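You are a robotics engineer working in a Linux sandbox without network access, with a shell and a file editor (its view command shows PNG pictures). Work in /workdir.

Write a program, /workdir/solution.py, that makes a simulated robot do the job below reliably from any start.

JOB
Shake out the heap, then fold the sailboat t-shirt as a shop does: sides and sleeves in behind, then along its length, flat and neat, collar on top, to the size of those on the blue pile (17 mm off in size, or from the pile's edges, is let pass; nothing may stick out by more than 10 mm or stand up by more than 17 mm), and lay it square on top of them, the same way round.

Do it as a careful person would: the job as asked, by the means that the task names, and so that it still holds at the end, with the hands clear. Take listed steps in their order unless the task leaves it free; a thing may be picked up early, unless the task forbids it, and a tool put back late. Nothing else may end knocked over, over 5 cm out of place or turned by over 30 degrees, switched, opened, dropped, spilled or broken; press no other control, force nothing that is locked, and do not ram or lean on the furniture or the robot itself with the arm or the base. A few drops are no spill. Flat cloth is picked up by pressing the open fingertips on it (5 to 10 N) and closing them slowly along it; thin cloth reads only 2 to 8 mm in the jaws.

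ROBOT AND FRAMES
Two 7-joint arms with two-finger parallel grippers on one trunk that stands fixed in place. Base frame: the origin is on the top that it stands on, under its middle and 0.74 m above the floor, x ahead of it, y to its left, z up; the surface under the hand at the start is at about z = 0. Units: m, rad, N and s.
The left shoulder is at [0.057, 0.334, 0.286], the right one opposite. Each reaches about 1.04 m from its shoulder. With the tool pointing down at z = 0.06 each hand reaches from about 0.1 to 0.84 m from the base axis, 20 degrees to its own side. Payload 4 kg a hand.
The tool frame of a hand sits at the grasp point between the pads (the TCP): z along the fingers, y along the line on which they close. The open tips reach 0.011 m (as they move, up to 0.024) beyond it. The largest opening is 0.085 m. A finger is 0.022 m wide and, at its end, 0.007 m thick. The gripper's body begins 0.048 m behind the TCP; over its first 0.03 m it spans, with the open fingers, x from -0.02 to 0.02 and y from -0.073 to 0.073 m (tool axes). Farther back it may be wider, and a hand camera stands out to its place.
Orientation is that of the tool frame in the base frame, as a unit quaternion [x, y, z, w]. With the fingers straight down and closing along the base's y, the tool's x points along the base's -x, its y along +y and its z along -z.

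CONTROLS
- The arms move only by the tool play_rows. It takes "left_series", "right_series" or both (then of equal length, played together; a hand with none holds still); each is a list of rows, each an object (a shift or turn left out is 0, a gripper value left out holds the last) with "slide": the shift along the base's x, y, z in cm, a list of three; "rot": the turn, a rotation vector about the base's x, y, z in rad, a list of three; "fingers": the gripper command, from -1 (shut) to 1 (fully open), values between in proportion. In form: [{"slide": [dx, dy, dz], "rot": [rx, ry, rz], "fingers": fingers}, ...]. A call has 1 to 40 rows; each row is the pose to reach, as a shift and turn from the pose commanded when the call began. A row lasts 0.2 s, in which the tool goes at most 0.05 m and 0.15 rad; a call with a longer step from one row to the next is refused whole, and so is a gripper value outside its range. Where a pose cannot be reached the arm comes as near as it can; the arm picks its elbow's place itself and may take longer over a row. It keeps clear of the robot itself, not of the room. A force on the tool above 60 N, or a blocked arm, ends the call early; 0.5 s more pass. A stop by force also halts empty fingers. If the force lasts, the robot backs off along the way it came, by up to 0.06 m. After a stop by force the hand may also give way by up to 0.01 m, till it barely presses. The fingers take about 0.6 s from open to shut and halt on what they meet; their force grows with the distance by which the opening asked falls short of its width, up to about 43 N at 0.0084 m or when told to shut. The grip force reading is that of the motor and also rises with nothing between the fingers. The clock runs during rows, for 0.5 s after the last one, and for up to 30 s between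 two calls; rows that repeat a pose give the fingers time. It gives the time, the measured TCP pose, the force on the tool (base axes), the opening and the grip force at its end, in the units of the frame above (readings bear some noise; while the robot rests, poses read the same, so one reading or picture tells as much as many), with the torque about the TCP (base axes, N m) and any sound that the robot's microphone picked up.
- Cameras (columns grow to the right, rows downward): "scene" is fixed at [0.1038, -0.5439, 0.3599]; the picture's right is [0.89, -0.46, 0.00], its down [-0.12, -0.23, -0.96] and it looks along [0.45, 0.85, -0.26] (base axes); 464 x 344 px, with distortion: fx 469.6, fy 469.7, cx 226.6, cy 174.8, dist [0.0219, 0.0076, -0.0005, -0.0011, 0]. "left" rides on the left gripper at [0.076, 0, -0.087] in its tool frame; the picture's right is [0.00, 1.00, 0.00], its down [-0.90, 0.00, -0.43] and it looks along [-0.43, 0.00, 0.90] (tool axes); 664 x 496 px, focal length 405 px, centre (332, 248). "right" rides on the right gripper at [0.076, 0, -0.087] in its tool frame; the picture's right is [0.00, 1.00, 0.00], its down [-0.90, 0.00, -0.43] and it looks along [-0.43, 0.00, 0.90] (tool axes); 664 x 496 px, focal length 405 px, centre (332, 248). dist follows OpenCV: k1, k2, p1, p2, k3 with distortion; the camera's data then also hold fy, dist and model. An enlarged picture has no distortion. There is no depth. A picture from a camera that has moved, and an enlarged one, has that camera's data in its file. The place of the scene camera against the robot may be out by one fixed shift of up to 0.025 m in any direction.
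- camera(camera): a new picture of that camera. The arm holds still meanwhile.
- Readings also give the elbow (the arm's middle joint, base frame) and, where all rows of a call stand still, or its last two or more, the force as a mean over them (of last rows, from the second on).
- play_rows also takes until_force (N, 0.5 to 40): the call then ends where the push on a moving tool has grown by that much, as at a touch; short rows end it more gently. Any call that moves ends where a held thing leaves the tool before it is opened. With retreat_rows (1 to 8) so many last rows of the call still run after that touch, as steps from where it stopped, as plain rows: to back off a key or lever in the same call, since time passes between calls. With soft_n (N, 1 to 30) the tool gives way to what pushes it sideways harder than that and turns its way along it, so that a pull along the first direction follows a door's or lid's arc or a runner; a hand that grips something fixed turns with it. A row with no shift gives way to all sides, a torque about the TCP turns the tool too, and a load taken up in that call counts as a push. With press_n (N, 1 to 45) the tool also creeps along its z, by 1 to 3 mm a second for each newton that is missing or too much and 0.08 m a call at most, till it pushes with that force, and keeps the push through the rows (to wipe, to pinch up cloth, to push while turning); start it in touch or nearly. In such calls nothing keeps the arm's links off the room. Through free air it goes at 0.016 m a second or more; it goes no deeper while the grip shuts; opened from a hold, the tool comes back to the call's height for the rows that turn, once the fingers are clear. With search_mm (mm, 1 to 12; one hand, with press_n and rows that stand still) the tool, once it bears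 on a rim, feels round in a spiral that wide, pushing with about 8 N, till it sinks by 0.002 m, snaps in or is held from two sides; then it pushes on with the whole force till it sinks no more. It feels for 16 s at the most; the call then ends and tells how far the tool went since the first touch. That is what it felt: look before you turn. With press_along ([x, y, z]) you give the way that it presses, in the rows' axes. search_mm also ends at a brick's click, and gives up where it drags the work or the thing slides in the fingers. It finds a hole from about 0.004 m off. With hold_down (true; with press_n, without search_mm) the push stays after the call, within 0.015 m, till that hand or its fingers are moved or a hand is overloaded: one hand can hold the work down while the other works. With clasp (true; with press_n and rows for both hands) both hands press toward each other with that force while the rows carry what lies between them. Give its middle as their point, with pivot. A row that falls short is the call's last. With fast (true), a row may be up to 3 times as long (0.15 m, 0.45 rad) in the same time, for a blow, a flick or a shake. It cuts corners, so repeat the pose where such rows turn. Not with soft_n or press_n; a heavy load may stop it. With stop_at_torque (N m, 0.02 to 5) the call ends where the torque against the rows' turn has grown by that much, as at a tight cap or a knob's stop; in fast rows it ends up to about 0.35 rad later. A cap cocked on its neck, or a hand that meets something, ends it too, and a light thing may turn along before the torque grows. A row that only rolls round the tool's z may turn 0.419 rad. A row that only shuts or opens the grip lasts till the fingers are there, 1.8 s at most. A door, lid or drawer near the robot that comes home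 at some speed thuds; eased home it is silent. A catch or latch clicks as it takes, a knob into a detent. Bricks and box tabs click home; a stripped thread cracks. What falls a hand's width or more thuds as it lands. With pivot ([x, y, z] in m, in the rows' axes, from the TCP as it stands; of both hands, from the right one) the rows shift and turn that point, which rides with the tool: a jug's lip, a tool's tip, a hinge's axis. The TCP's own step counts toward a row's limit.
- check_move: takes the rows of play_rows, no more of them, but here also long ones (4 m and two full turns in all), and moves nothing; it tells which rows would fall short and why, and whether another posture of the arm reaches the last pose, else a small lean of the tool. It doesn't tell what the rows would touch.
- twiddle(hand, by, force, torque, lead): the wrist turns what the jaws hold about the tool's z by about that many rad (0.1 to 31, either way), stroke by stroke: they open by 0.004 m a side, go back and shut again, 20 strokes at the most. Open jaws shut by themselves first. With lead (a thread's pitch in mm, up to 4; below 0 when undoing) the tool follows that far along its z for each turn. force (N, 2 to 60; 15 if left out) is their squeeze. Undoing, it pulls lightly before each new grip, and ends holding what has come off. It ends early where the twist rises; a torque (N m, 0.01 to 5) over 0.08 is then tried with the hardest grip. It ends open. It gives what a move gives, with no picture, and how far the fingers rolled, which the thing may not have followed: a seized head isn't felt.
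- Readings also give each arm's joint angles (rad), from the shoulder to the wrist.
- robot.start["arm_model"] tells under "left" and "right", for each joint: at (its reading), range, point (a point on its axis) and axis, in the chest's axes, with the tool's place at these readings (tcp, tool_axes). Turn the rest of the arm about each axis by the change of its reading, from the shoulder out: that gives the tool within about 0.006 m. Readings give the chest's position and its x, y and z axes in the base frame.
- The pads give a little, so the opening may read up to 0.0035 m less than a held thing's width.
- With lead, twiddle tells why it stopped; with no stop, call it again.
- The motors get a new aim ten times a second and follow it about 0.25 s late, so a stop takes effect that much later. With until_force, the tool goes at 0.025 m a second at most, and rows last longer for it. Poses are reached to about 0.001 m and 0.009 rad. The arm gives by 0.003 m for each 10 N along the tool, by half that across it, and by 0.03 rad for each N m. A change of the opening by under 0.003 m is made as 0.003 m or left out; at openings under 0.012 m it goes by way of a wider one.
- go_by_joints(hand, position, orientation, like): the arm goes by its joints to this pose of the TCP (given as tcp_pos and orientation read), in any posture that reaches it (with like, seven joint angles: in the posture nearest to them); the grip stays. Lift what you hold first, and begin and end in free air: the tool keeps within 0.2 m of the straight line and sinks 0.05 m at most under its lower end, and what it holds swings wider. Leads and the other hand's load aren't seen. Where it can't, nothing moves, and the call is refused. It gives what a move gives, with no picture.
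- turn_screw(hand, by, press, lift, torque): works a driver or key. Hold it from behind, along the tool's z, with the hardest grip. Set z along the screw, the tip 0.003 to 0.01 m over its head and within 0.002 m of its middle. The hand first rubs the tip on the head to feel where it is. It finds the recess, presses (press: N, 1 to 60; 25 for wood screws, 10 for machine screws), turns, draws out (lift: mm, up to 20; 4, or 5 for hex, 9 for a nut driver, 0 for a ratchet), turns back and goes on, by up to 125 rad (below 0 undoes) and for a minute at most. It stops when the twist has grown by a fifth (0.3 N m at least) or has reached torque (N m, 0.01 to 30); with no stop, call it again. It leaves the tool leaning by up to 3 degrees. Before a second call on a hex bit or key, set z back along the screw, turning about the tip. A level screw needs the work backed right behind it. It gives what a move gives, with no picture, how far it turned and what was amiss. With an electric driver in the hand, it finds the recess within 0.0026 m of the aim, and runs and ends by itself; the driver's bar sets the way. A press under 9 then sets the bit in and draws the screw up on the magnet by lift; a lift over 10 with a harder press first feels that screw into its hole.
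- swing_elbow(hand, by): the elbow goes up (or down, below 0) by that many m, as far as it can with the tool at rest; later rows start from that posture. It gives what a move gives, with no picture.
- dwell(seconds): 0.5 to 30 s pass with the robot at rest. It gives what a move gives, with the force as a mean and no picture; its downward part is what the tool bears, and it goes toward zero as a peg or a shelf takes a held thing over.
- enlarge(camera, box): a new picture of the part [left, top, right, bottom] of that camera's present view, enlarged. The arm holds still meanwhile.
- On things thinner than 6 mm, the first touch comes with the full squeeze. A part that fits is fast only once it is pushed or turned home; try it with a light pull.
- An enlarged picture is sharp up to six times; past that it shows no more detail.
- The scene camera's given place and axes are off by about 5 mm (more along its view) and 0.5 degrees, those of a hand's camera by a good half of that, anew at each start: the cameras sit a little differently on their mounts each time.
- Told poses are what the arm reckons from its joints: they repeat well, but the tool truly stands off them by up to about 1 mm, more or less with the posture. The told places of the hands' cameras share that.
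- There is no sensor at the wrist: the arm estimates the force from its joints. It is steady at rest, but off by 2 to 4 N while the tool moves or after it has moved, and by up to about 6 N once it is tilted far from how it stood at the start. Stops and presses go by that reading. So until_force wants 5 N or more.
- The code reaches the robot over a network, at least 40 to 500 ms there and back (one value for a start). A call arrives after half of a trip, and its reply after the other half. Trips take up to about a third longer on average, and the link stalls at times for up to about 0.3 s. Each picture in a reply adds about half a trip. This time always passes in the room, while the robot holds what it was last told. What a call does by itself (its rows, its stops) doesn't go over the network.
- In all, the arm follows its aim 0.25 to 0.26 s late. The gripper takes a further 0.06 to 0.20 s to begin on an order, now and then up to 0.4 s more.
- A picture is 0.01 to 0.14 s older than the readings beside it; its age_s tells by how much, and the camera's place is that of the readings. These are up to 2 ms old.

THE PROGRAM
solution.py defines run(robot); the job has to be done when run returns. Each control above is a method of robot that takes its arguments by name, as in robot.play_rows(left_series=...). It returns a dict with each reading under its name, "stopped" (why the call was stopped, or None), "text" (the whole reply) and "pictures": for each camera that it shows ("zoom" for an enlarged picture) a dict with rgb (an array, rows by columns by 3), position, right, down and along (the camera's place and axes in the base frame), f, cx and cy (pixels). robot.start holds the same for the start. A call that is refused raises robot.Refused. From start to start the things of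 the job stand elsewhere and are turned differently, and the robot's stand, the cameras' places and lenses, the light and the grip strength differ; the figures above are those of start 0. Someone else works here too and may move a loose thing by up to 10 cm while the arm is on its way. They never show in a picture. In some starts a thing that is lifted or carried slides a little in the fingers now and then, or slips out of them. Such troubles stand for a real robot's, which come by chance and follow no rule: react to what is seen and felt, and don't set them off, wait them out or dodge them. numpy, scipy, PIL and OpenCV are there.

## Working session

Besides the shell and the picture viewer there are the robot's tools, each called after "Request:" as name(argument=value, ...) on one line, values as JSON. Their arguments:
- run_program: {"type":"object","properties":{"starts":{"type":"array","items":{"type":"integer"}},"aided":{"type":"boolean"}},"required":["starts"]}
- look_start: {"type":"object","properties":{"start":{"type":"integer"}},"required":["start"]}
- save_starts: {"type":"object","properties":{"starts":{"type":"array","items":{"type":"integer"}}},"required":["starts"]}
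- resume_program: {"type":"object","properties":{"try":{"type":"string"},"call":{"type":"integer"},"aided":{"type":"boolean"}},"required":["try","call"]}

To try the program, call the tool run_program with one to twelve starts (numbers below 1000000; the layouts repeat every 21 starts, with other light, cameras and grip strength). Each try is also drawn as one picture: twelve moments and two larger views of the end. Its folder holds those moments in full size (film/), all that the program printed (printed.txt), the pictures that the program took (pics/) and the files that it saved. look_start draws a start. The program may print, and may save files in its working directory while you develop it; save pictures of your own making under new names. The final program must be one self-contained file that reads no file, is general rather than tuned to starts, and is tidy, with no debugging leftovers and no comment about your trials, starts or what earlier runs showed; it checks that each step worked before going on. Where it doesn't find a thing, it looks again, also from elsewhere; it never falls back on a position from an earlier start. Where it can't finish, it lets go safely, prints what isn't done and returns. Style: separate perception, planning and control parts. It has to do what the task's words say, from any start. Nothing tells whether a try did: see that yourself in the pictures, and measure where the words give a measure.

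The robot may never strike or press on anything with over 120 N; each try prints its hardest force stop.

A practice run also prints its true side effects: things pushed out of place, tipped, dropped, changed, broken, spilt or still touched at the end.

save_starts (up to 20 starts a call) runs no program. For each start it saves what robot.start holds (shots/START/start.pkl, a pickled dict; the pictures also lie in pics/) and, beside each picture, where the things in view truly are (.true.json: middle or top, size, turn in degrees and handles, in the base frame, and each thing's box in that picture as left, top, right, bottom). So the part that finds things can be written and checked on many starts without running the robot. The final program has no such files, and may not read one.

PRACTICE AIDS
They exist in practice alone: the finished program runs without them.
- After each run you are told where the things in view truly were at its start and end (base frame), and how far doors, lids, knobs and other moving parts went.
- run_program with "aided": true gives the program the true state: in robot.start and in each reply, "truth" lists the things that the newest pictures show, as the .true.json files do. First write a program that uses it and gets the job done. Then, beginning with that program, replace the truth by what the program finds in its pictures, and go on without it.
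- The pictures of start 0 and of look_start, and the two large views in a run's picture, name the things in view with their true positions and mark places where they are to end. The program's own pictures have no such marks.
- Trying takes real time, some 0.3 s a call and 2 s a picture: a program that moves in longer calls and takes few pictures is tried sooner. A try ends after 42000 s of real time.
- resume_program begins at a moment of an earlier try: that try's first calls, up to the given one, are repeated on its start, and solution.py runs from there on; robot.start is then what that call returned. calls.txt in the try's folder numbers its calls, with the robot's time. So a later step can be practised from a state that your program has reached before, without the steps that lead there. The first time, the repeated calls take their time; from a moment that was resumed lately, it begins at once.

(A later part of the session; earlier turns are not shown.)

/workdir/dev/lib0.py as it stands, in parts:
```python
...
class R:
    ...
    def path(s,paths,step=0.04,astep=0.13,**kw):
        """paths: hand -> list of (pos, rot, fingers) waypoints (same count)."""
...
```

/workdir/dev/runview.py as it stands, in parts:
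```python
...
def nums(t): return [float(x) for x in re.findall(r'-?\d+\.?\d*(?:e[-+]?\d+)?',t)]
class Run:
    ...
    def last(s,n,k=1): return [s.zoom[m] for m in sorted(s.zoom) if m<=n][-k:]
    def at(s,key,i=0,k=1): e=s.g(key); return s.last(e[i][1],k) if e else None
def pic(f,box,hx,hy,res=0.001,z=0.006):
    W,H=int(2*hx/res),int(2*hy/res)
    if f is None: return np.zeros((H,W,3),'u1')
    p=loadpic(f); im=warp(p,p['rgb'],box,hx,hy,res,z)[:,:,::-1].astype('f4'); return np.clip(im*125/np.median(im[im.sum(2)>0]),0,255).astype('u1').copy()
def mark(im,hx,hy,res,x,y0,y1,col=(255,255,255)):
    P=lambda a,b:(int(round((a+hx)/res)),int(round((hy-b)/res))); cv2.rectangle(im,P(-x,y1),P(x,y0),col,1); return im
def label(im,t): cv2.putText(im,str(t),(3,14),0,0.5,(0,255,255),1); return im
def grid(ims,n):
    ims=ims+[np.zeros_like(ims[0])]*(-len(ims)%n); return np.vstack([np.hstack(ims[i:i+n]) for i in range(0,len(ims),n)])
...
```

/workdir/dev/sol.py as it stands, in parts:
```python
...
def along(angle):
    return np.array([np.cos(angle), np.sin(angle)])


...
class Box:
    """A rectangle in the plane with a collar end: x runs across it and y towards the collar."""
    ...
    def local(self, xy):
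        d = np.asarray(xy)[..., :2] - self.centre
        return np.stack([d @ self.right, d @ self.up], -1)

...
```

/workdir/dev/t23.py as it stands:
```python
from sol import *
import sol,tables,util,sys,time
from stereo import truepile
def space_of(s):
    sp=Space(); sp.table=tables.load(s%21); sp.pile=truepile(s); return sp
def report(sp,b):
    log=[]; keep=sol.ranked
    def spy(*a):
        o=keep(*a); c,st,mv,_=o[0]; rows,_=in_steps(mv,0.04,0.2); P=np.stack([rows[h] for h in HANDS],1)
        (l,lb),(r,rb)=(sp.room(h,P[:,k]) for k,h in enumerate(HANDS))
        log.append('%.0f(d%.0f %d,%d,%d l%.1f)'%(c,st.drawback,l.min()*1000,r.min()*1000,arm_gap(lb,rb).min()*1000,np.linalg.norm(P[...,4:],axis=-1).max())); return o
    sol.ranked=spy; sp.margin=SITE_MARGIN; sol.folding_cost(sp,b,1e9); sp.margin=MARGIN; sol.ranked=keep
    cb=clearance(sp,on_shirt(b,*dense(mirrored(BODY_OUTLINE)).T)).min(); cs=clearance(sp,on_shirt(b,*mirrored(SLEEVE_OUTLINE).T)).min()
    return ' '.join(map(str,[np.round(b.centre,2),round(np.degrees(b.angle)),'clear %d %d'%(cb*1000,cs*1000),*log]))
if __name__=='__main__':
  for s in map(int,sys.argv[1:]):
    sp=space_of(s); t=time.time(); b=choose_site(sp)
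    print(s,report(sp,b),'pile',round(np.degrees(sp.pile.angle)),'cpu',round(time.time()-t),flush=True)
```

```bash
cd /workdir/dev; cat > v11.py <<'E'
import sys
from runview import *
r=Run(sys.argv[1]); box=Box(r.body.centre,r.body.angle,0,0); res=0.0016;hx=0.28;hy=0.27
def draw(im,box,pl):
    v=[nums(t) for t in re.findall(r'array\(\[([^\]]*)\]',pl)]; P=lambda a:(int((a[0]+hx)/res),int((hy-a[1])/res))
    for p,c in zip(v,((0,0,255),(0,160,255),(0,255,0),(255,255,0))):
        q=box.local(np.array(p[:2])); d=box.local(box.centre+along(p[3]+np.pi/2))*0.018; cv2.line(im,P(q-d),P(q+d),c,2)
        cv2.line(im,P(q),P(q+box.local(box.centre+np.array(p[4:6]))*0.06),(255,255,255),1)
n=r.g('BODY')[0][1]; ims=[]
S=[x for x in r.g('SEEN') if x[1]>=n]
for s in S:
    im=pic(r.last(s[1])[0],box,hx,hy,res,0.006); P=[x for x in r.g('PLAN') if x[1]>s[1]]
    if P: draw(im,box,P[0][2])
    ims.append(label(im,s[1]))
cv2.imwrite('/workdir/view/a.png',grid(ims,4))
E
python v11.py 020_start341; cp ../view/a.png ../view/b.png; python v11.py 020_start342;  grep -v "^#" ../runs/020_start342/log.txt | grep -v STATE | cut -c1-330 | tail -26
```

```text
PLAN 123 9.0 {'left': (array([ 0.095,  0.006,  0.004, -0.927,  0.135, -0.18 ]), array([ 0.303,  0.025,  0.016, -2.127,  0.4  ,  0.018]), np.float64(0.4)), 'right': (array([ 0.158, -0.291,  0.004,  1.015,  0.297,  0.478]), array([ 0.278, -0.296,  0.012,  2.215,  0.4  ,  0.018]), np.float64(0.48))}
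JAWS 5.6/3 2.4/29
HELD 2.8/29 2.4/29
DID True 132 01:58:07
SEEN 140 True 0.1074 False
PLAN 147 1.8 {'left': (array([ 0.481,  0.025,  0.004,  2.215, -0.068,  0.09 ]), array([ 0.301,  0.007,  0.022,  1.015, -0.2  , -0.018]), np.float64(0.25)), 'right': (array([ 0.459, -0.281,  0.004,  1.615,  0.   ,  0.   ]), array([ 0.342, -0.286,  0.012,  1.615, -0.117,  0.265]), np.float64(0.27))}
JAWS 2.8/29 3.2/29
HELD 2.8/29 3.2/28
DID True 156 02:05:44
SEEN 160 True 0.0712 False
STRIP [-0.003 -0.011] -0.017723479063334047 0.17392608257015324 0.442700720146625 [array([0.078, 0.08 , 0.083, 0.083, 0.082, 0.082, 0.087]), array([0.089, 0.091, 0.088, 0.088, 0.086, 0.085, 0.083])]
PLAN 167 0.0 {'left': (array([ 0.217,  0.108,  0.004, -2.515, -0.362, -0.139]), array([ 0.244, -0.364,  0.014, -3.715,  0.01 ,  0.2  ]), np.float64(0.36)), 'right': (array([ 0.368,  0.095,  0.004, -0.574,  0.054,  0.084]), array([ 0.365, -0.345,  0.014,  0.626,  0.152, -0.258]), np.float64(0.26))}
JAWS 2.8/29 4.3/29
HELD 2.4/29 4.1/29
DID True 176 02:14:44
PILE 186 [0.256 0.274] -1.607 0.1893 0.2293 0.036
SEEN 193 True 0.0359 True
PACKET [-0.001 -0.173] 0.04227603963033921 0.18362948680816787 0.224191868106169
PLAN 200 6 {'left': (array([ 0.214, -0.175,  0.004,  0.618, -0.243,  0.196]), array([0.194, 0.365, 0.054, 0.514, 0.214, 0.4  ]), np.float64(0.7)), 'right': (array([ 0.373, -0.157,  0.004, -0.482,  0.139,  0.266]), array([ 0.326,  0.364,  0.054, -0.586,  0.014, -0.2  ]), np.float64(0.27))}
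JAWS 8.4/10 6.4/20
HELD 8.0/8 6.0/19
DID True 209 02:26:36
STACK 217 [0.004 0.006 0.001 0.004] 0.067 0.01 []
STACK 233 [0.004 0.006 0.003 0.004] 0.065 0.01 []
The shirt lies folded on the pile.
done 02:29:10
```

View /workdir/view/b.png

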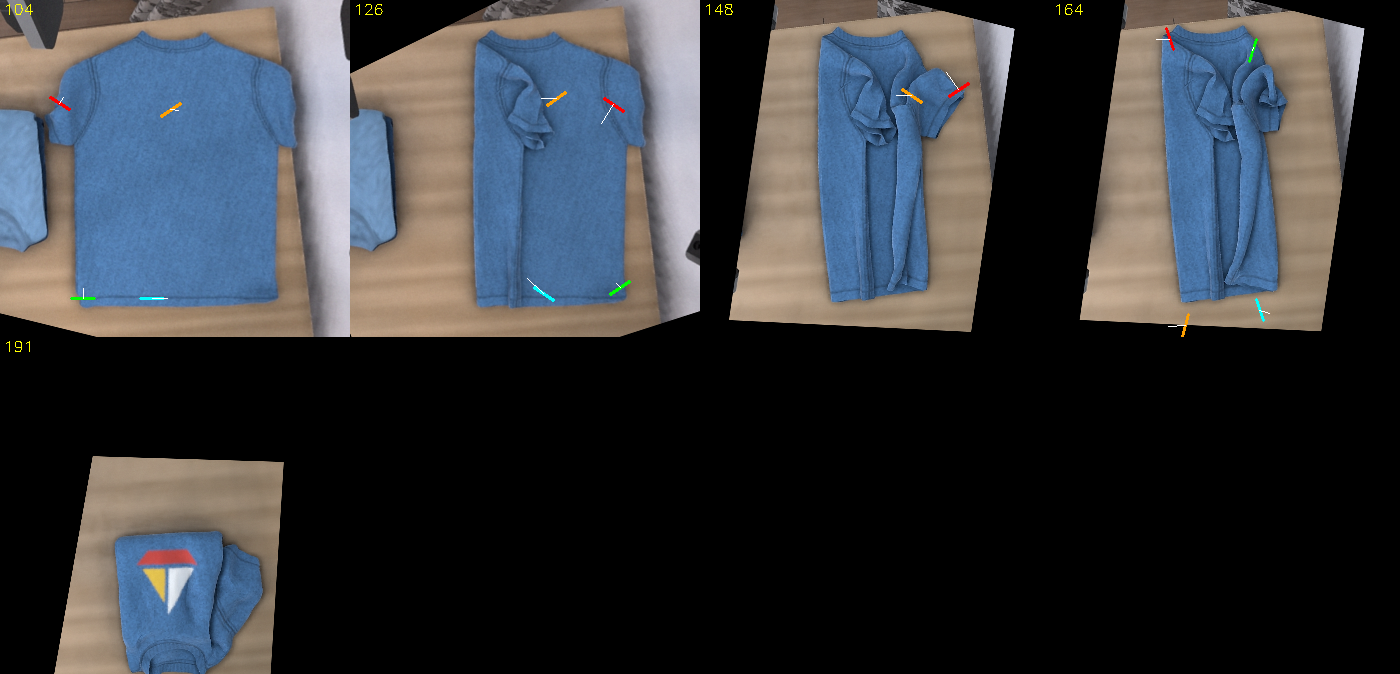

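View /workdir/view/a.png

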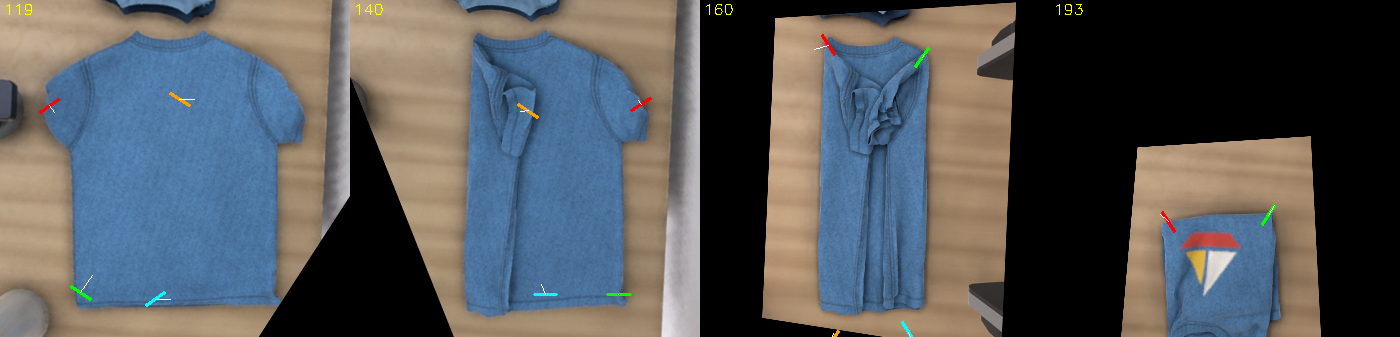

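```bash
cd /workdir; ls runs/020_start342; cat dev/sum.sh; tail -5 runs/020_start342/printed.txt | cut -c1-600; cat src/c_space.py
```

```text
calls.txt
film
film.png
log.txt
pics
printed.txt
solution.py
b=$1; shift
for s in "$@"; do f=/workdir/runs/${b}_start$s/log.txt; echo "== $s L$((s%21)) $(grep -h '^Not done\|Error' $f | cut -c1-170 | head -2 | tr '\n' ' ')"; grep -h "^DID\|^JAWS\|^FLAT" $f | sed 's/^DID \(.\)[a-z]* \([0-9]*\).*/\1\2 |/; s/^FLAT \(.\).*/flat=\1/; s/^JAWS//; s/\/[0-9]*//g' | tr '\n' ' '; echo; grep -h "^PACKET\|^STACK" $f | sed -E 's/([0-9]\.[0-9]{3})[0-9]+/\1/g; s/ \[.it.*//' | cut -c1-80 | tr '\n' ' '; echo; done


# ----------------------------------------------------------------------------
# Planning: free space, ways through it, and places to look from
#
# A path is an array of poses; a move is a dict of equally long paths by hand.
# ----------------------------------------------------------------------------

POSTS = np.array([[0.06, 0.33, 0.055, 0.34], [0.06, -0.33, 0.055, 0.34], [-0.01, 0.0, 0.05, 0.9]])  # x, y, radius, top
UNSEEN_WALLS = np.array([[1.0, 0.0, 0.53], [0.0, 1.0, 0.52], [0.0, -1.0, 0.52]])  # allowed for until the table is known
MARGIN, SITE_MARGIN, EXTRA_MARGIN = 0.012, 0.02, 0.023
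ARM_ROOM = 0.03  # between a working arm and a waiting one
EXTRA_LEANS = np.array([np.zeros(2)] + [r * along(a) for r in (0.2, 0.4, 0.6, 0.85) for a in np.arange(8) * np.pi / 4])
BASELINE = 0.11
SIGHT_TILT = 0.26  # from the fingers to the middle of what the hand camera sees past them


def raised(poses, dz):
    return poses + np.array([0, 0, dz, 0, 0, 0])


def turned(poses, angle):
    return poses + np.array([0, 0, 0, angle, 0, 0])


def in_steps(move, step, turn):
    """The move cut into rows no longer than step (m) and turn (rad), and each row's place along the old paths."""
    counts = 1
    for path in move.values():
        change = np.diff(path, axis=0)
        angles = np.abs(change[:, 3]) + np.linalg.norm(change[:, 4:], axis=1)
        lengths = np.linalg.norm(change[:, :3], axis=1) + TCP_TO_TIP * np.linalg.norm(change[:, 4:], axis=1)
        counts = np.maximum(counts, np.ceil(np.maximum(lengths / step, angles / turn)).astype(int))
    places = np.concatenate([k + np.arange(1, n + 1) / n for k, n in enumerate(counts)])
    knots = np.arange(len(counts) + 1)
    return {hand: np.column_stack([np.interp(places, knots, column) for column in np.transpose(path)])
            for hand, path in move.items()}, places


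def arm_gap(one, other):
    """The room between two arms' balls, pose by pose."""
    (a, a_radii), (b, b_radii) = one, other
    return (np.linalg.norm(a[:, :, None] - b[:, None], axis=-1) - a_radii[:, None] - b_radii).min((1, 2))


def shortage(room):
    """The cost of having next to no room."""
    return 1500 * max(0.0, 0.003 - room)


class Space:
    """Tells how much room the arms have among the table, the walls, the pile and the robot itself."""

    def __init__(self):
        self.table = None
        self.pile = None
        self.margin = MARGIN
        self.side_lean = 0.6

    def but(self, **changes):
        """A copy with another pile, margin, or limit to how far a pinching hand leans sideways."""
        other = copy.copy(self)
        vars(other).update(changes)
        return other

    def from_walls(self, xy):
        walls = self.table.walls if self.table else UNSEEN_WALLS
        return np.min(walls[:, 2] - xy[..., :2] @ walls[:, :2].T, axis=-1, initial=1.0)

    def room(self, hand, poses):
        """Room to spare at each pose (negative where it won't do), and the arm's balls."""
        arm = Postures(hand, poses)
        centres, radii = arm.balls()
        n = len(HAND_BALLS)
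        beside = np.linalg.norm(centres[:, :n, None, :2] - POSTS[:, :2], axis=-1) - POSTS[:, 2]
        posts = np.maximum(beside, centres[:, :n, None, 2] - POSTS[:, 3]).min(-1) - radii[:n]
        walls = self.from_walls(centres) - radii
        room = [arm.slack, posts.min(1), (centres[:, 3:n, 2] - radii[3:n]).min(1) + 0.01,
                walls[:, :n].min(1) + 0.005, walls[:, n + 2:].min(1) - 0.06]
        if self.table is not None:
            room.append(self.table.inside(centres[:, :n]).min(1) + 0.08)
        if self.pile is not None:
            apart = np.maximum(self.pile.distance(centres[:, 1:n]) - 0.01, centres[:, 1:n, 2] - self.pile.height)
            room.append((apart - radii[1:n]).min(1) + 0.01)
        return np.min(room, axis=0), (centres, radii)

    def meets_wall(self, move):
        """Whether a hand on its path would surely touch a wall."""
        balls = (Postures(hand, path).balls() for hand, path in move.items())
        return any((self.from_walls(centres) - radii)[:, :len(HAND_BALLS)].min() < -0.018 for centres, radii in balls)

    def pair_room(self, pairs):
        """Room to spare with both hands at each pair of poses."""
        (left, left_balls), (right, right_balls) = (self.room(hand, pairs[:, k]) for k, hand in enumerate(HANDS))
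        return np.min([left, right, arm_gap(left_balls, right_balls)], axis=0)

    def leaned(self, hand, path, beside=None):
        """The path leant as little as gives the arm room (beside another arm's balls): cost, path, room, balls."""
        count, kinds = len(path), len(EXTRA_LEANS)
        extra = np.tile(EXTRA_LEANS, (count, 1, 1))
        extra[0] = np.outer(np.linspace(-1, 1, kinds), self.side_lean * along(path[0, 3]))  # both fingertips have to touch
        options = path[:, None] + np.pad(extra, ((0, 0), (0, 0), (4, 0)))
        room, (centres, radii) = self.room(hand, options.reshape(-1, 6))
        if beside is not None:
            room = np.minimum(room, arm_gap((centres, radii), (np.repeat(beside[0], kinds, 0), beside[1])))
        room = room.reshape(count, kinds)
        low = np.clip(1.3 - path[:, 2:3] / 0.15, 0.2, 1.0)
        cost = 300 * np.clip(self.margin - room, 0, None) + 2 * low * (extra ** 2).sum(-1)
        total, back = cost[0], []
        for k in range(1, count):
            ways = total[:, None] + 2 * ((extra[k - 1][:, None] - extra[k]) ** 2).sum(-1)
            back.append(ways.argmin(0))
            total = ways.min(0) + cost[k]
        picks = [int(total.argmin())]
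        for step in back[::-1]:
            picks.insert(0, step[picks[0]])
        chosen = np.arange(count), picks
        return total.min(), options[chosen], room[chosen].min(), (centres.reshape(count, kinds, -1, 3)[chosen], radii)

    def ways_round(self, hand, path):
        """The path with the gripper put round either way (it grips alike after a half turn), leant to fit."""
        roll = Postures(hand, path).roll
        middle = np.round(-(roll.max() + roll.min()) / 2 / np.pi)
        options = []
        for halves in (middle - 1, middle, middle + 1):
            farthest = np.abs(roll + halves * np.pi).max()
            if farthest < 3.7 or halves == middle:
                plain = turned(path, halves * np.pi)
                cost, *rest = self.leaned(hand, plain)
                options.append((cost + 0.05 * farthest, *rest, plain))
        return options

    def fit(self, paths, wanted=1, limit=np.inf, known=None):
        """The best ways to give one or two paths to the hands: cost, move, and which path each hand takes.

        Pairs that cannot cost less than limit are left out; known keeps the work on single paths between calls.
        """
        known = {} if known is None else known

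        def ways(hand, path):
            key = hand, path.tobytes(), self.side_lean
            known[key] = known.get(key) or self.ways_round(hand, path)
            return known[key]

        if len(paths) == 1:
            found = [(cost + shortage(min(room, self.aside(hand, path)[1] - ARM_ROOM)), {hand: path}, {hand: 0})
                     for hand in HANDS for cost, path, room, _, _ in ways(hand, paths[0])]
            return sorted(found, key=lambda item: item[0])[:wanted]
        pairs = [(pair[0][0] + pair[1][0] + shortage(min(pair[0][2], pair[1][2])), pair, order) for order in ((0, 1), (1, 0))
                 for pair in itertools.product(*(ways(hand, paths[k]) for hand, k in zip(HANDS, order)))]
        found = []
        for least, pair, order in sorted(pairs, key=lambda item: item[0]):
            if least >= (found[wanted - 1][0] if len(found) >= wanted else limit):
                break
            fits = [option[:4] for option in pair]
            if arm_gap(fits[0][3], fits[1][3]).min() < self.margin:
                for k in (0, 1, 0):
                    fits[k] = self.leaned(HANDS[k], pair[k][4], fits[1 - k][3])
            move = {hand: fitted[1] for hand, fitted in zip(HANDS, fits)}
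            rows, _ = in_steps({hand: np.vstack([path[0], path]) for hand, path in move.items()}, 0.04, 0.2)
            room = self.pair_room(np.stack([rows[hand] for hand in HANDS], 1)).min()
            crossed = np.max(move["right"][:, 1] - move["left"][:, 1])
            cost = fits[0][0] + fits[1][0] + shortage(room) + 30 * max(0.0, crossed - 0.03)
            found = sorted(found + [(cost, move, dict(zip(HANDS, order)))], key=lambda item: item[0])
        return found[:wanted]

    def parks(self, hand):
        """Poses in which a hand waits, the one farthest from the other arm first."""
        side = 1 if hand == "left" else -1
        poses = np.array([pose(SHOULDER[hand][:2] + reach * along(side * a), z, side * a) for z in (0.17, 0.34)
                          for a in (0.6, 0.2, -0.2, -0.45, -0.7, -1.0) for reach in (0.41, 0.34, 0.54)])
        room = self.room(hand, poses)[0]
        return poses[room >= min(0.01, room.max())]

    def aside(self, busy, path, *preferred):
        """Where the other hand waits while one follows a path, and the room that this leaves between the arms."""
        options = np.array([*preferred, *self.parks(OTHER[busy])])
        (waiting, radii), (working, _) = Postures(OTHER[busy], options).balls(), Postures(busy, path).balls()
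        gaps = arm_gap((waiting, radii), (working.reshape(1, -1, 3), np.tile(radii, len(path))))
        best = np.argmax(np.minimum(gaps, 0.08))
        return options[best], gaps[best]

    def way(self, start, goal, margin, seed):
        """A list of pairs of poses by which both empty hands get from one pair to another, or None.

        Where the straight way is blocked, trees of free ways are grown from both ends until they meet.
        """
        ends = np.array([start, goal])
        tightness = self.pair_room(ends) - 0.004

        def distance(a, b):
            return np.abs((a - b) * [1, 1, 1, 0.15, 0.25, 0.25]).max((-1, -2))

        def advance(a, b):
            rows = np.linspace(a, b, int(distance(a, b) / 0.02) + 2)
            needed = np.minimum(tightness + 0.05 * distance(rows[:, None], ends), margin).min(1)
            blocked = np.flatnonzero(self.pair_room(rows) < needed)
            return rows[max(blocked[0] - 2, 0)] if len(blocked) else b

        def grow(tree, target):
            branch = tree[int(np.argmin(distance(np.array([branch[-1] for branch in tree]), target)))]
            tree.append(branch + [advance(branch[-1], target)])
            return tree[-1]

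        random = np.random.default_rng(seed)
        trees, target = ([[start]], [[goal]]), goal
        for attempt in range(1500):
            first = grow(trees[attempt % 2], target)
            second = grow(trees[1 - attempt % 2], first[-1])
            if second[-1] is first[-1]:
                break
            target = start + random.random((2, 1)).round() * (goal - start)
            moved = random.random((2, 1)) < 0.7
            target = target + moved * random.normal(0, [0.15, 0.15, 0.12, 0.7, 0.25, 0.25], (2, 6))
            target[:, 2] = np.maximum(target[:, 2], ends[:, :, 2].min())
        else:
            return None
        route = (first + second[-2::-1])[::-1 if attempt % 2 else 1]
        for _ in range(2):
            route = [p for a, b in zip(route, route[1:]) for p in np.linspace(a, b, 4)[:-1]] + route[-1:]
            short, k = route[:1], 0
            while k < len(route) - 1:
                k = next((n for n in range(len(route) - 1, k + 1, -1) if advance(route[k], route[n]) is route[n]), k + 1)
                short.append(route[k])
            route = short
        return route

    def step_aside(self, poses, hand):
        """A pose a short way beside a hand's, from which its camera gets a second view."""
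        options = [{**poses, hand: poses[hand] + np.r_[BASELINE * along(poses[hand][3] + angle), 0, 0, 0, 0]}
                   for angle in (np.pi / 2, -np.pi / 2, 0.0, np.pi)]
        room = self.pair_room(np.array([[option[name] for name in HANDS] for option in options]))
        return options[np.argmax(room.clip(max=0.02))][hand]

    def lookouts(self, hand, points, now, height):
        """Poses from which the hand's camera sees the points, best first, with the camera's places."""
        target = (points.min(0) + points.max(0)) / 2
        offsets = [np.zeros(2)] + [r * along(a) for r in (0.1, 0.2, 0.3, 0.42) for a in np.arange(8) * np.pi / 4]
        grid = np.array([[*(target[:2] + offset), height + rise, heading] for offset in offsets
                         for rise in (0.0, 0.06, 0.12, 0.18) for heading in np.arange(-6, 6) * np.pi / 6])
        place = grid[:, :3]
        aim = target - place
        slant = np.arctan2(np.linalg.norm(aim[:, :2], axis=1), -aim[:, 2])
        lean = -SIGHT_TILT * along(grid[:, 3]).T - aim[:, :2] * (slant / (np.linalg.norm(aim[:, :2], axis=1) + 1e-9))[:, None]
        poses = np.column_stack([grid, lean])
        tcp, axes = tool_frames(poses)
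        poses[:, :3] += place - (tcp + axes @ CAMERA_PLACE)
        poses[:, 3] -= 2 * np.pi * np.round(Postures(hand, poses).roll / (2 * np.pi))
        room, (centres, radii) = self.room(hand, poses)
        rays = (points[None] - place[:, None]) @ axes @ CAMERA_AXES.T
        x, y = rays[..., 0] / rays[..., 2], rays[..., 1] / rays[..., 2]
        missed = 1 - ((np.abs(x) < 0.76) & (y > -0.57) & clear_of_fingers(x * 1.05, y + 0.02)).mean(1)
        cost = (10 * missed + (missed > 0) + slant + 1.5 * (place[:, 2] - height) + 0.04 * np.abs(poses[:, 3] - now[3])
                + 0.1 * np.linalg.norm(poses[:, 4:], axis=1) - 0.5 * place[:, 1] * SHOULDER[hand][1] - 5 * room.clip(max=0.03))
        order = [k for k in np.argsort(cost) if room[k] > 0.012]
        return [(cost[k], poses[k], place[k], (centres[k:k + 1], radii)) for k in order]

    def viewpoints(self, points, now, height, pair):
        """Poses for both hands to look at the points, and the hands that look (two, apart, if pair), best first."""
        def hides(place, balls):
            centres, radii = balls[0][0], balls[1]
            rays = points - place
            share = np.clip((centres - place) @ rays.T / (rays ** 2).sum(1), 0, 1)
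            distance = np.linalg.norm(place + share[..., None] * rays - centres[:, None], axis=-1)
            return (distance < radii[:, None] + 0.015).any()

        lookouts = {hand: self.lookouts(hand, points, now[hand], height) for hand in HANDS}
        ranked = sorted(((item, hand) for hand in HANDS for item in lookouts[hand][:40]), key=lambda e: e[0][0])
        for (_, first, place, balls), hand in ranked:
            other = OTHER[hand]
            if pair:
                for _, second, there, its_balls in lookouts[other][:250]:
                    if (np.linalg.norm(there[:2] - place[:2]) > 0.19 and arm_gap(balls, its_balls)[0] > 0.06
                            and not hides(place, its_balls) and not hides(there, balls)):
                        return {hand: first, other: second}, [hand, other]
            else:
                for rest in (now[other], *self.parks(other)):
                    its_balls = Postures(other, rest).balls()
                    if rest[2] > 0.15 and arm_gap(balls, its_balls)[0] > 0.14 and not hides(place, its_balls):
                        return {hand: first, other: rest}, [hand]
        raise Failure("no place to look from was found")
```

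```bash
cd /workdir/dev; cat t26.py; cat v9.py; cat t34.py; cat t35.py; ls /tmp/site*.pkl | wc -l
```

```text
from t23 import *
import sol,pickle
np.set_printoptions(precision=2,suppress=True)
def report(sp,b):
    log=[]
    for steps in site_tasks(b,sp.pile):
        c,st,mv,_=ranked(sp.but(margin=SITE_MARGIN),steps)[0]; rows,_=in_steps(mv,0.04,0.2); P=np.stack([rows[h] for h in HANDS],1)
        (l,lb),(r,rb)=(sp.room(h,P[:,k]) for k,h in enumerate(HANDS))
        log.append('%.0f(d%.0f %d,%d,%d)'%(c,st.drawback,l.min()*1000,r.min()*1000,arm_gap(lb,rb).min()*1000))
    cb=clearance(sp,on_shirt(b,*dense(mirrored(BODY_OUTLINE)).T)).min(); cs=clearance(sp,on_shirt(b,*mirrored(SLEEVE_OUTLINE).T)).min()
    return ' '.join(map(str,[np.round(b.centre,2),round(np.degrees(b.angle)),'clear %d %d'%(cb*1000,cs*1000),*log]))
def heap_of(s): return dense(np.array(util.truth(s)[0]['corners'])[:,:2],0.01)
if __name__=='__main__':
  keep=sol.choose_site
  for s in map(int,sys.argv[1:]):
    sp=space_of(s); t=time.time(); L=[]
    def spy(space,*a): o=keep(space,*a); L.append('%s:%s'%(np.round(sp.pile.local(space.pile.centre),2)+0.,round(o[0])) if o[1] else ''); return o
    sol.choose_site=spy; route,b=choose_workplace(sp,heap_of(s)); pickle.dump((route,b),open(f'/tmp/site{s}.pkl','wb')); M=list(filter(None,L))
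    print(s,len(L),M[0],M[-1],'legs',len(route),'cpu',round(time.time()-t),report(sp.but(pile=sp.pile.shifted(sum(route))),b),flush=True)
from t26 import *
ims=[]
SH=mirrored(np.vstack([BODY_OUTLINE[:2],SLEEVE_OUTLINE,BODY_OUTLINE[3:]]))
for s in map(int,sys.argv[1:]):
    sp=space_of(s); route,b=pickle.load(open(f'/tmp/site{s}.pkl','rb')); T=sp.table; k=330
    im=np.full((350,440,3),40,'u1'); P=lambda a:np.round(np.c_[220-np.atleast_2d(a)[:,1]*k,320-np.atleast_2d(a)[:,0]*k]).astype('i4')
    cv2.fillPoly(im,[P(T.corners)],(110,160,200))
    for w in T.walls: cv2.polylines(im,[P([w[:2]*w[2]+2*left_of(w[:2]),w[:2]*w[2]-2*left_of(w[:2])])],False,(0,0,255),2)
    for p in POSTS: cv2.circle(im,tuple(P(p[:2])[0].tolist()),int(p[2]*k),(255,255,255),2)
    cv2.fillPoly(im,[P(heap_of(s))],(150,110,60))
    for q,c in ((sp.pile,(255,200,100)),(sp.pile.shifted(sum(route)),(0,255,0))): cv2.polylines(im,[P(q.corners())],True,c,2); cv2.line(im,*map(tuple,P([q.centre,q.at(0,0.115)]).tolist()),c,2)
    cv2.polylines(im,[P(on_shirt(b,*SH.T))],True,(0,0,0),2); cv2.putText(im,str(s),(5,20),0,0.7,(0,255,255),2); ims.append(im)
ims+=[ims[0]*0]*(-len(ims)%3); cv2.imwrite('../view/a.png',np.vstack([np.hstack(ims[i:i+3]) for i in range(0,len(ims),3)]))
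import sys,pickle
from runview import *
np.set_printoptions(precision=0,suppress=True,linewidth=200)
for d in sorted(sum((glob.glob(f'/workdir/runs/{b}_start*') for b in sys.argv[1:]),[])):
    n=os.path.basename(d)
    try: r=Run(n)
    except Exception as e: continue
    if not(r.g('PACKET') and r.g('STRIP')): continue
    e=r.g('STRIP')[0]; s=nums(e[2]); strip=Box(r.body.at(s[0],s[1]),r.body.angle+s[2],s[3],s[4]); pk=r.g('PACKET')[0]; k=nums(pk[2])
    P=[x for x in r.g('PLAN') if e[1]<=x[1]<=pk[1]]; J=[x for x in r.g('JAWS') if e[1]<=x[1]<=pk[1]]
    for x,j in zip(P,J):
        p=np.array([nums(t) for t in re.findall(r'array\(\[([^\]]*)\]',x[2])]); t=''
        for a in sorted((0,2),key=lambda a:strip.local(p[a])[0]):
            o=along(p[a,3]+np.pi/2); o=o*np.sign(o@strip.up); h=strip.local(p[a,:2]-0.024*o); en=strip.local(p[a+1])
            t+='| %3d %3d sk%4.1f sl%4.1f end%4d %s '%(h[0]*1e3,(h[1]-strip.length/2)*1e3,np.arccos(o@strip.up),p[a,4:]@along(p[a,3]),(en[1]-strip.length/2)*1e3,j[2].split()[1+a//2])
        print(n[1:3]+n[-3:],'L%d'%(strip.length*1e3),t,'-> x%3d fold%4d tip%4d len %d a%5.2f'%(k[0]*1e3,(k[1]+k[4]/2-strip.length/2)*1e3,(k[1]-k[4]/2+strip.length/2)*1e3,k[4]*1e3,k[2]) if x is P[-1] else '')
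import sys,pickle
from runview import *
def mask_of(f,box,z):
    P=loadpic(f); im=warp(P,P['rgb'],box,0.15,0.17,0.001,z).astype('f4')
    bl=cv2.GaussianBlur(np.log(im[...,2]+1)-np.log(im[...,0]+1),(0,0),1); core=np.median(bl[100:150,120:180]); g=cv2.GaussianBlur(np.log(im[...,1]+1),(0,0),1); gl=np.median(g[100:150,120:180])
    m=largest_part(cv2.morphologyEx(((bl>core-0.3)&(g>gl-0.5)).astype('u1'),cv2.MORPH_OPEN,np.ones((3,3)))>0)
    o=np.zeros(m.shape,'u1'); cv2.fillPoly(o,[cv2.convexHull(np.argwhere(m)[:,::-1].astype('i4'))],1); return o>0
def prof(m,ys):
    o=[]
    for y in ys:
        x=np.flatnonzero(m[int(170-y)]); o.append((x[0]+x[-1]+1)/2-150 if len(x) else np.nan)
    return o
def ends(m,xs): return [(170-np.flatnonzero(m[:,150+x])[-1]) for x in xs]
if __name__=='__main__':
  for d in sorted(sum((glob.glob(f'/workdir/runs/{b}_start*') for b in sys.argv[1:]),[])):
    n=os.path.basename(d)
    try: r=Run(n)
    except Exception as e: continue
    if not(r.g('STACK') and r.g('PACKET')): continue
    s=r.g('STACK')[0]; p=nums([x for x in r.g('PILE') if x[1]<s[1]][-1][2]); pile=Box(p[1:3],p[3],0,0)
    pl=[x for x in r.g('PLAN') if x[1]<s[1]][-1]; P=np.array([nums(t) for t in re.findall(r'array\(\[([^\]]*)\]',pl[2])])
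    if len(P)!=4 or P[1,2]<0.04: pl=[x for x in r.g('PLAN') if x[1]<s[1]][-2]; P=np.array([nums(t) for t in re.findall(r'array\(\[([^\]]*)\]',pl[2])])
    if len(P)!=4: continue
    e=r.g('STRIP')[-1]; v=nums(e[2]); strip=Box(r.body.at(v[0],v[1]),r.body.angle+v[2],0,0); k=nums(r.g('PACKET')[-1][2]); pk=Box(strip.at(k[0],k[1]),strip.angle+np.pi+k[2],0,0)
    a=mask_of(r.last(pl[1])[0],pk,0.016); b=mask_of(r.at('STACK',0,2)[0],pile,0.056)
    turn=wrap(pile.angle-pk.angle); come=pile.local(pk.centre); E=pile.local(P[[1,3]])
    f=lambda z:' '.join('%3.0f'%q for q in z)
    print(n[1:3]+n[-3:],'pk',f(prof(a,(-85,0,60))),'f',f(ends(a,(-55,55))),'| st',f(prof(b,(-85,0,60))),'f',f(ends(b,(-55,55))),'| end',f(E.mean(0)*1e3),'turn%5.1f from%5.2f%5.2f'%(turn,*come),'lean',*re.findall(r'float64\(([\d.]+)',pl[2]),'d',pl[2].split()[2])
21
```

```bash
cd /workdir/dev; (python t26.py 5 > /tmp/o5 2>&1 &  python t26.py 20 > /tmp/o20 2>&1; wait); cat /tmp/o5 /tmp/o20; python v9.py 5 20 1 6 19 4 0 2 14; python t34.py 020
```

```text
5 19 [0. 0.]:282 [ 0.1  -0.05]:71 legs 2 cpu 103 [ 0.43 -0.16] 40 clear 13 -27 2(d0 21,24,37) 4(d0 32,21,19) 29(d14 9,19,56) 7(d0 6,20,61) 9(d2 10,23,26)
20 32 [0. 0.]:384 [ 0.2  -0.05]:67 legs 2 cpu 183 [ 0.4  -0.16] 40 clear 30 -8 2(d0 18,23,56) 7(d0 21,10,19) 18(d12 21,22,62) 10(d2 16,22,61) 24(d2 4,20,7)
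20337 L436 | -67 -42 sk 0.6 sl 0.2 end-480 3.2/38 |  68 -50 sk 0.6 sl 0.0 end-471 2.7/21  -> x -8 fold-276 tip -59 len 219 a 0.10
20340 L442 | -66 -39 sk 0.6 sl 0.2 end-480 2.7/22 |  69 -53 sk 0.6 sl-0.0 end-467 2.5/23  -> x -8 fold-270 tip -51 len 223 a 0.02
20341 L441 | -76 -43 sk 0.3 sl-0.3 end-478 3.5/20 |  42 -64 sk 0.3 sl-0.0 end-457 3.5/41  -> x  7 fold-261 tip -64 len 245 a-0.20
20342 L442 | -61 -33 sk 0.6 sl 0.4 end-486 2.8/29 |  61 -50 sk 0.6 sl-0.0 end-470 4.3/29  -> x -1 fold-282 tip -63 len 224 a 0.04
20343 L443 | -69 -48 sk 0.6 sl 0.1 end-475 3.2/24 |  69 -50 sk 0.6 sl 0.1 end-472 3.2/24  -> x -3 fold-275 tip -74 len 241 a 0.01
20344 L444 | -62 -40 sk 0.6 sl 0.1 end-480 3.7/11 |  75 -57 sk 0.6 sl 0.0 end-463 3.2/33  -> x -6 fold-278 tip -63 len 228 a-0.02
20346 L462 | -72 -52 sk 0.6 sl-0.2 end-468 4.2/12 |  61 -47 sk 0.6 sl-0.0 end-473 2.7/33  -> x -6 fold-278 tip -37 len 222 a-0.04
20347 L439 | -70 -44 sk 0.6 sl 0.2 end-475 3.2/15 |  70 -48 sk 0.6 sl-0.0 end-472 2.3/35  -> x  2 fold-272 tip -43 len 209 a 0.05
20349 L439 | -69 -54 sk 0.6 sl 0.1 end-468 3.2/24 |  68 -48 sk 0.6 sl-0.0 end-474 4.0/24  -> x -4 fold-282 tip -57 len 214 a-0.05
20352 L448 | -68 -41 sk 0.6 sl 0.1 end-479 3.5/39 |  71 -55 sk 0.6 sl 0.0 end-464 4.8/6  -> x -2 fold-283 tip -56 len 220 a 0.09
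20355 L433 | -55 -43 sk 0.6 sl-0.1 end-481 3.3/40 |  58 -48 sk 0.6 sl-0.0 end-476 3.3/32  -> x  1 fold-283 tip -74 len 224 a-0.07
20356 L441 | -50 -41 sk 0.6 sl 0.3 end-477 3.2/44 |  56 -47 sk 0.6 sl-0.0 end-472 3.2/38  -> x -7 fold-271 tip -48 len 218 a-0.00
```

View /workdir/view/a.png

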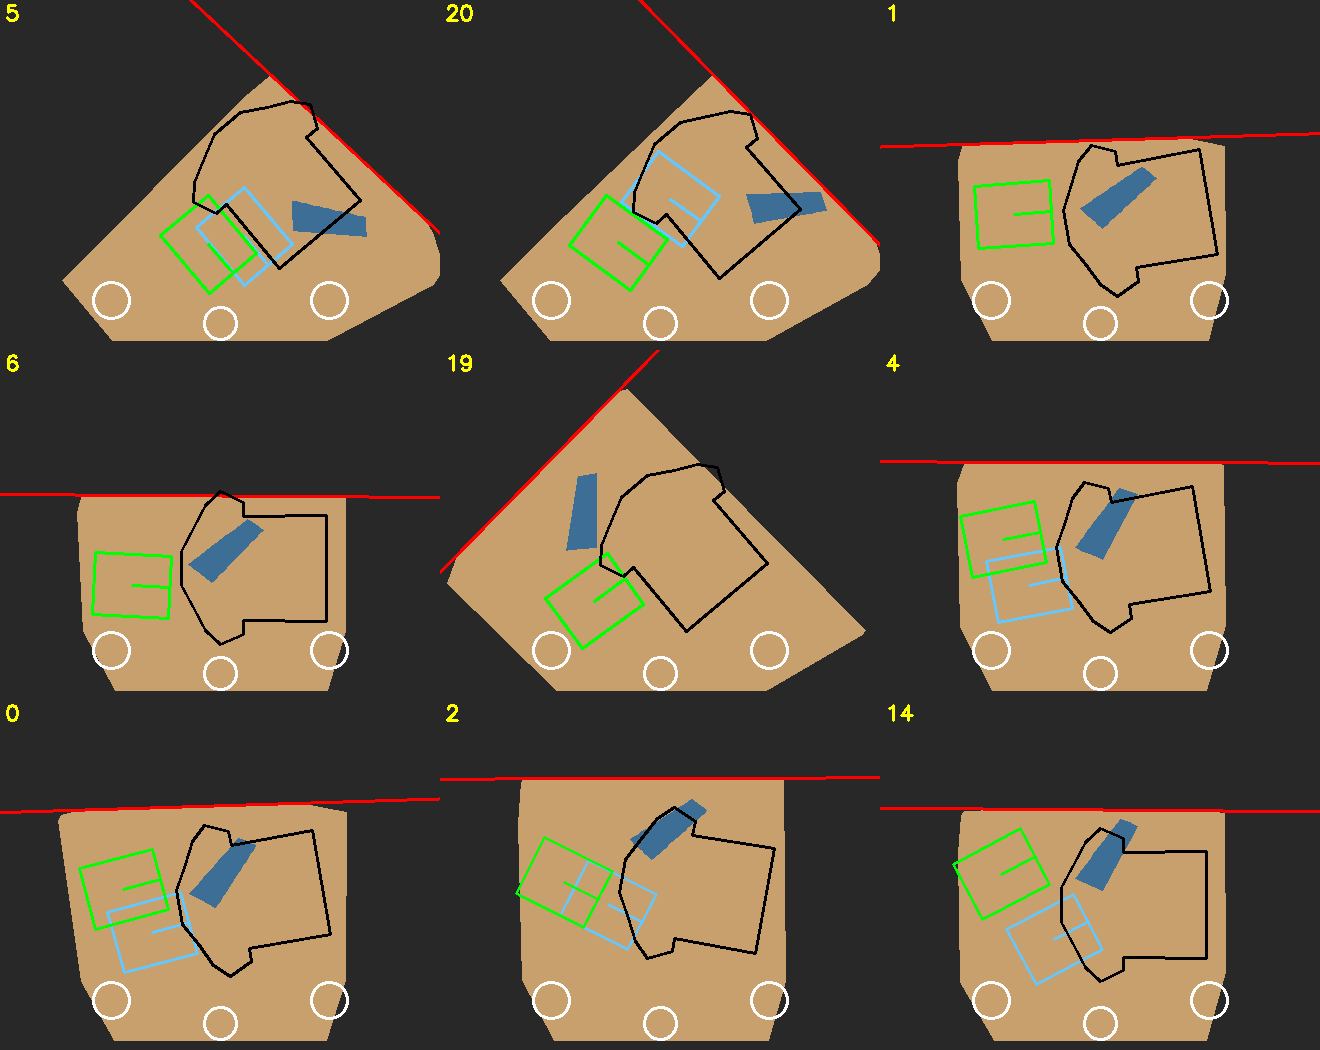

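```bash
cd /workdir/dev; cat > v12.py <<'E'
import sys
from runview import *
ims=[]
for d in sorted(sum((glob.glob(f'/workdir/runs/{b}_start*') for b in sys.argv[1:]),[])):
    try: r=Run(os.path.basename(d))
    except Exception: continue
    if not r.g('STACK'): continue
    p=nums([x for x in r.g('PILE') if x[1]<r.g('STACK')[0][1]][-1][2]); pile=Box(p[1:3],p[3],0,0); res=0.0011
    ims.append(label(mark(pic(r.at('STACK',-1,2)[0],pile,0.125,0.14,res,0.059),0.125,0.14,res,0.0945,-0.1145,0.1145),r.name[1:3]+' '+str(r.start)+' L%d'%(r.start%21)))
cv2.imwrite('/workdir/view/a.png',grid(ims,7))
E
python v12.py 018 019 020
```

```text
(no output)
```

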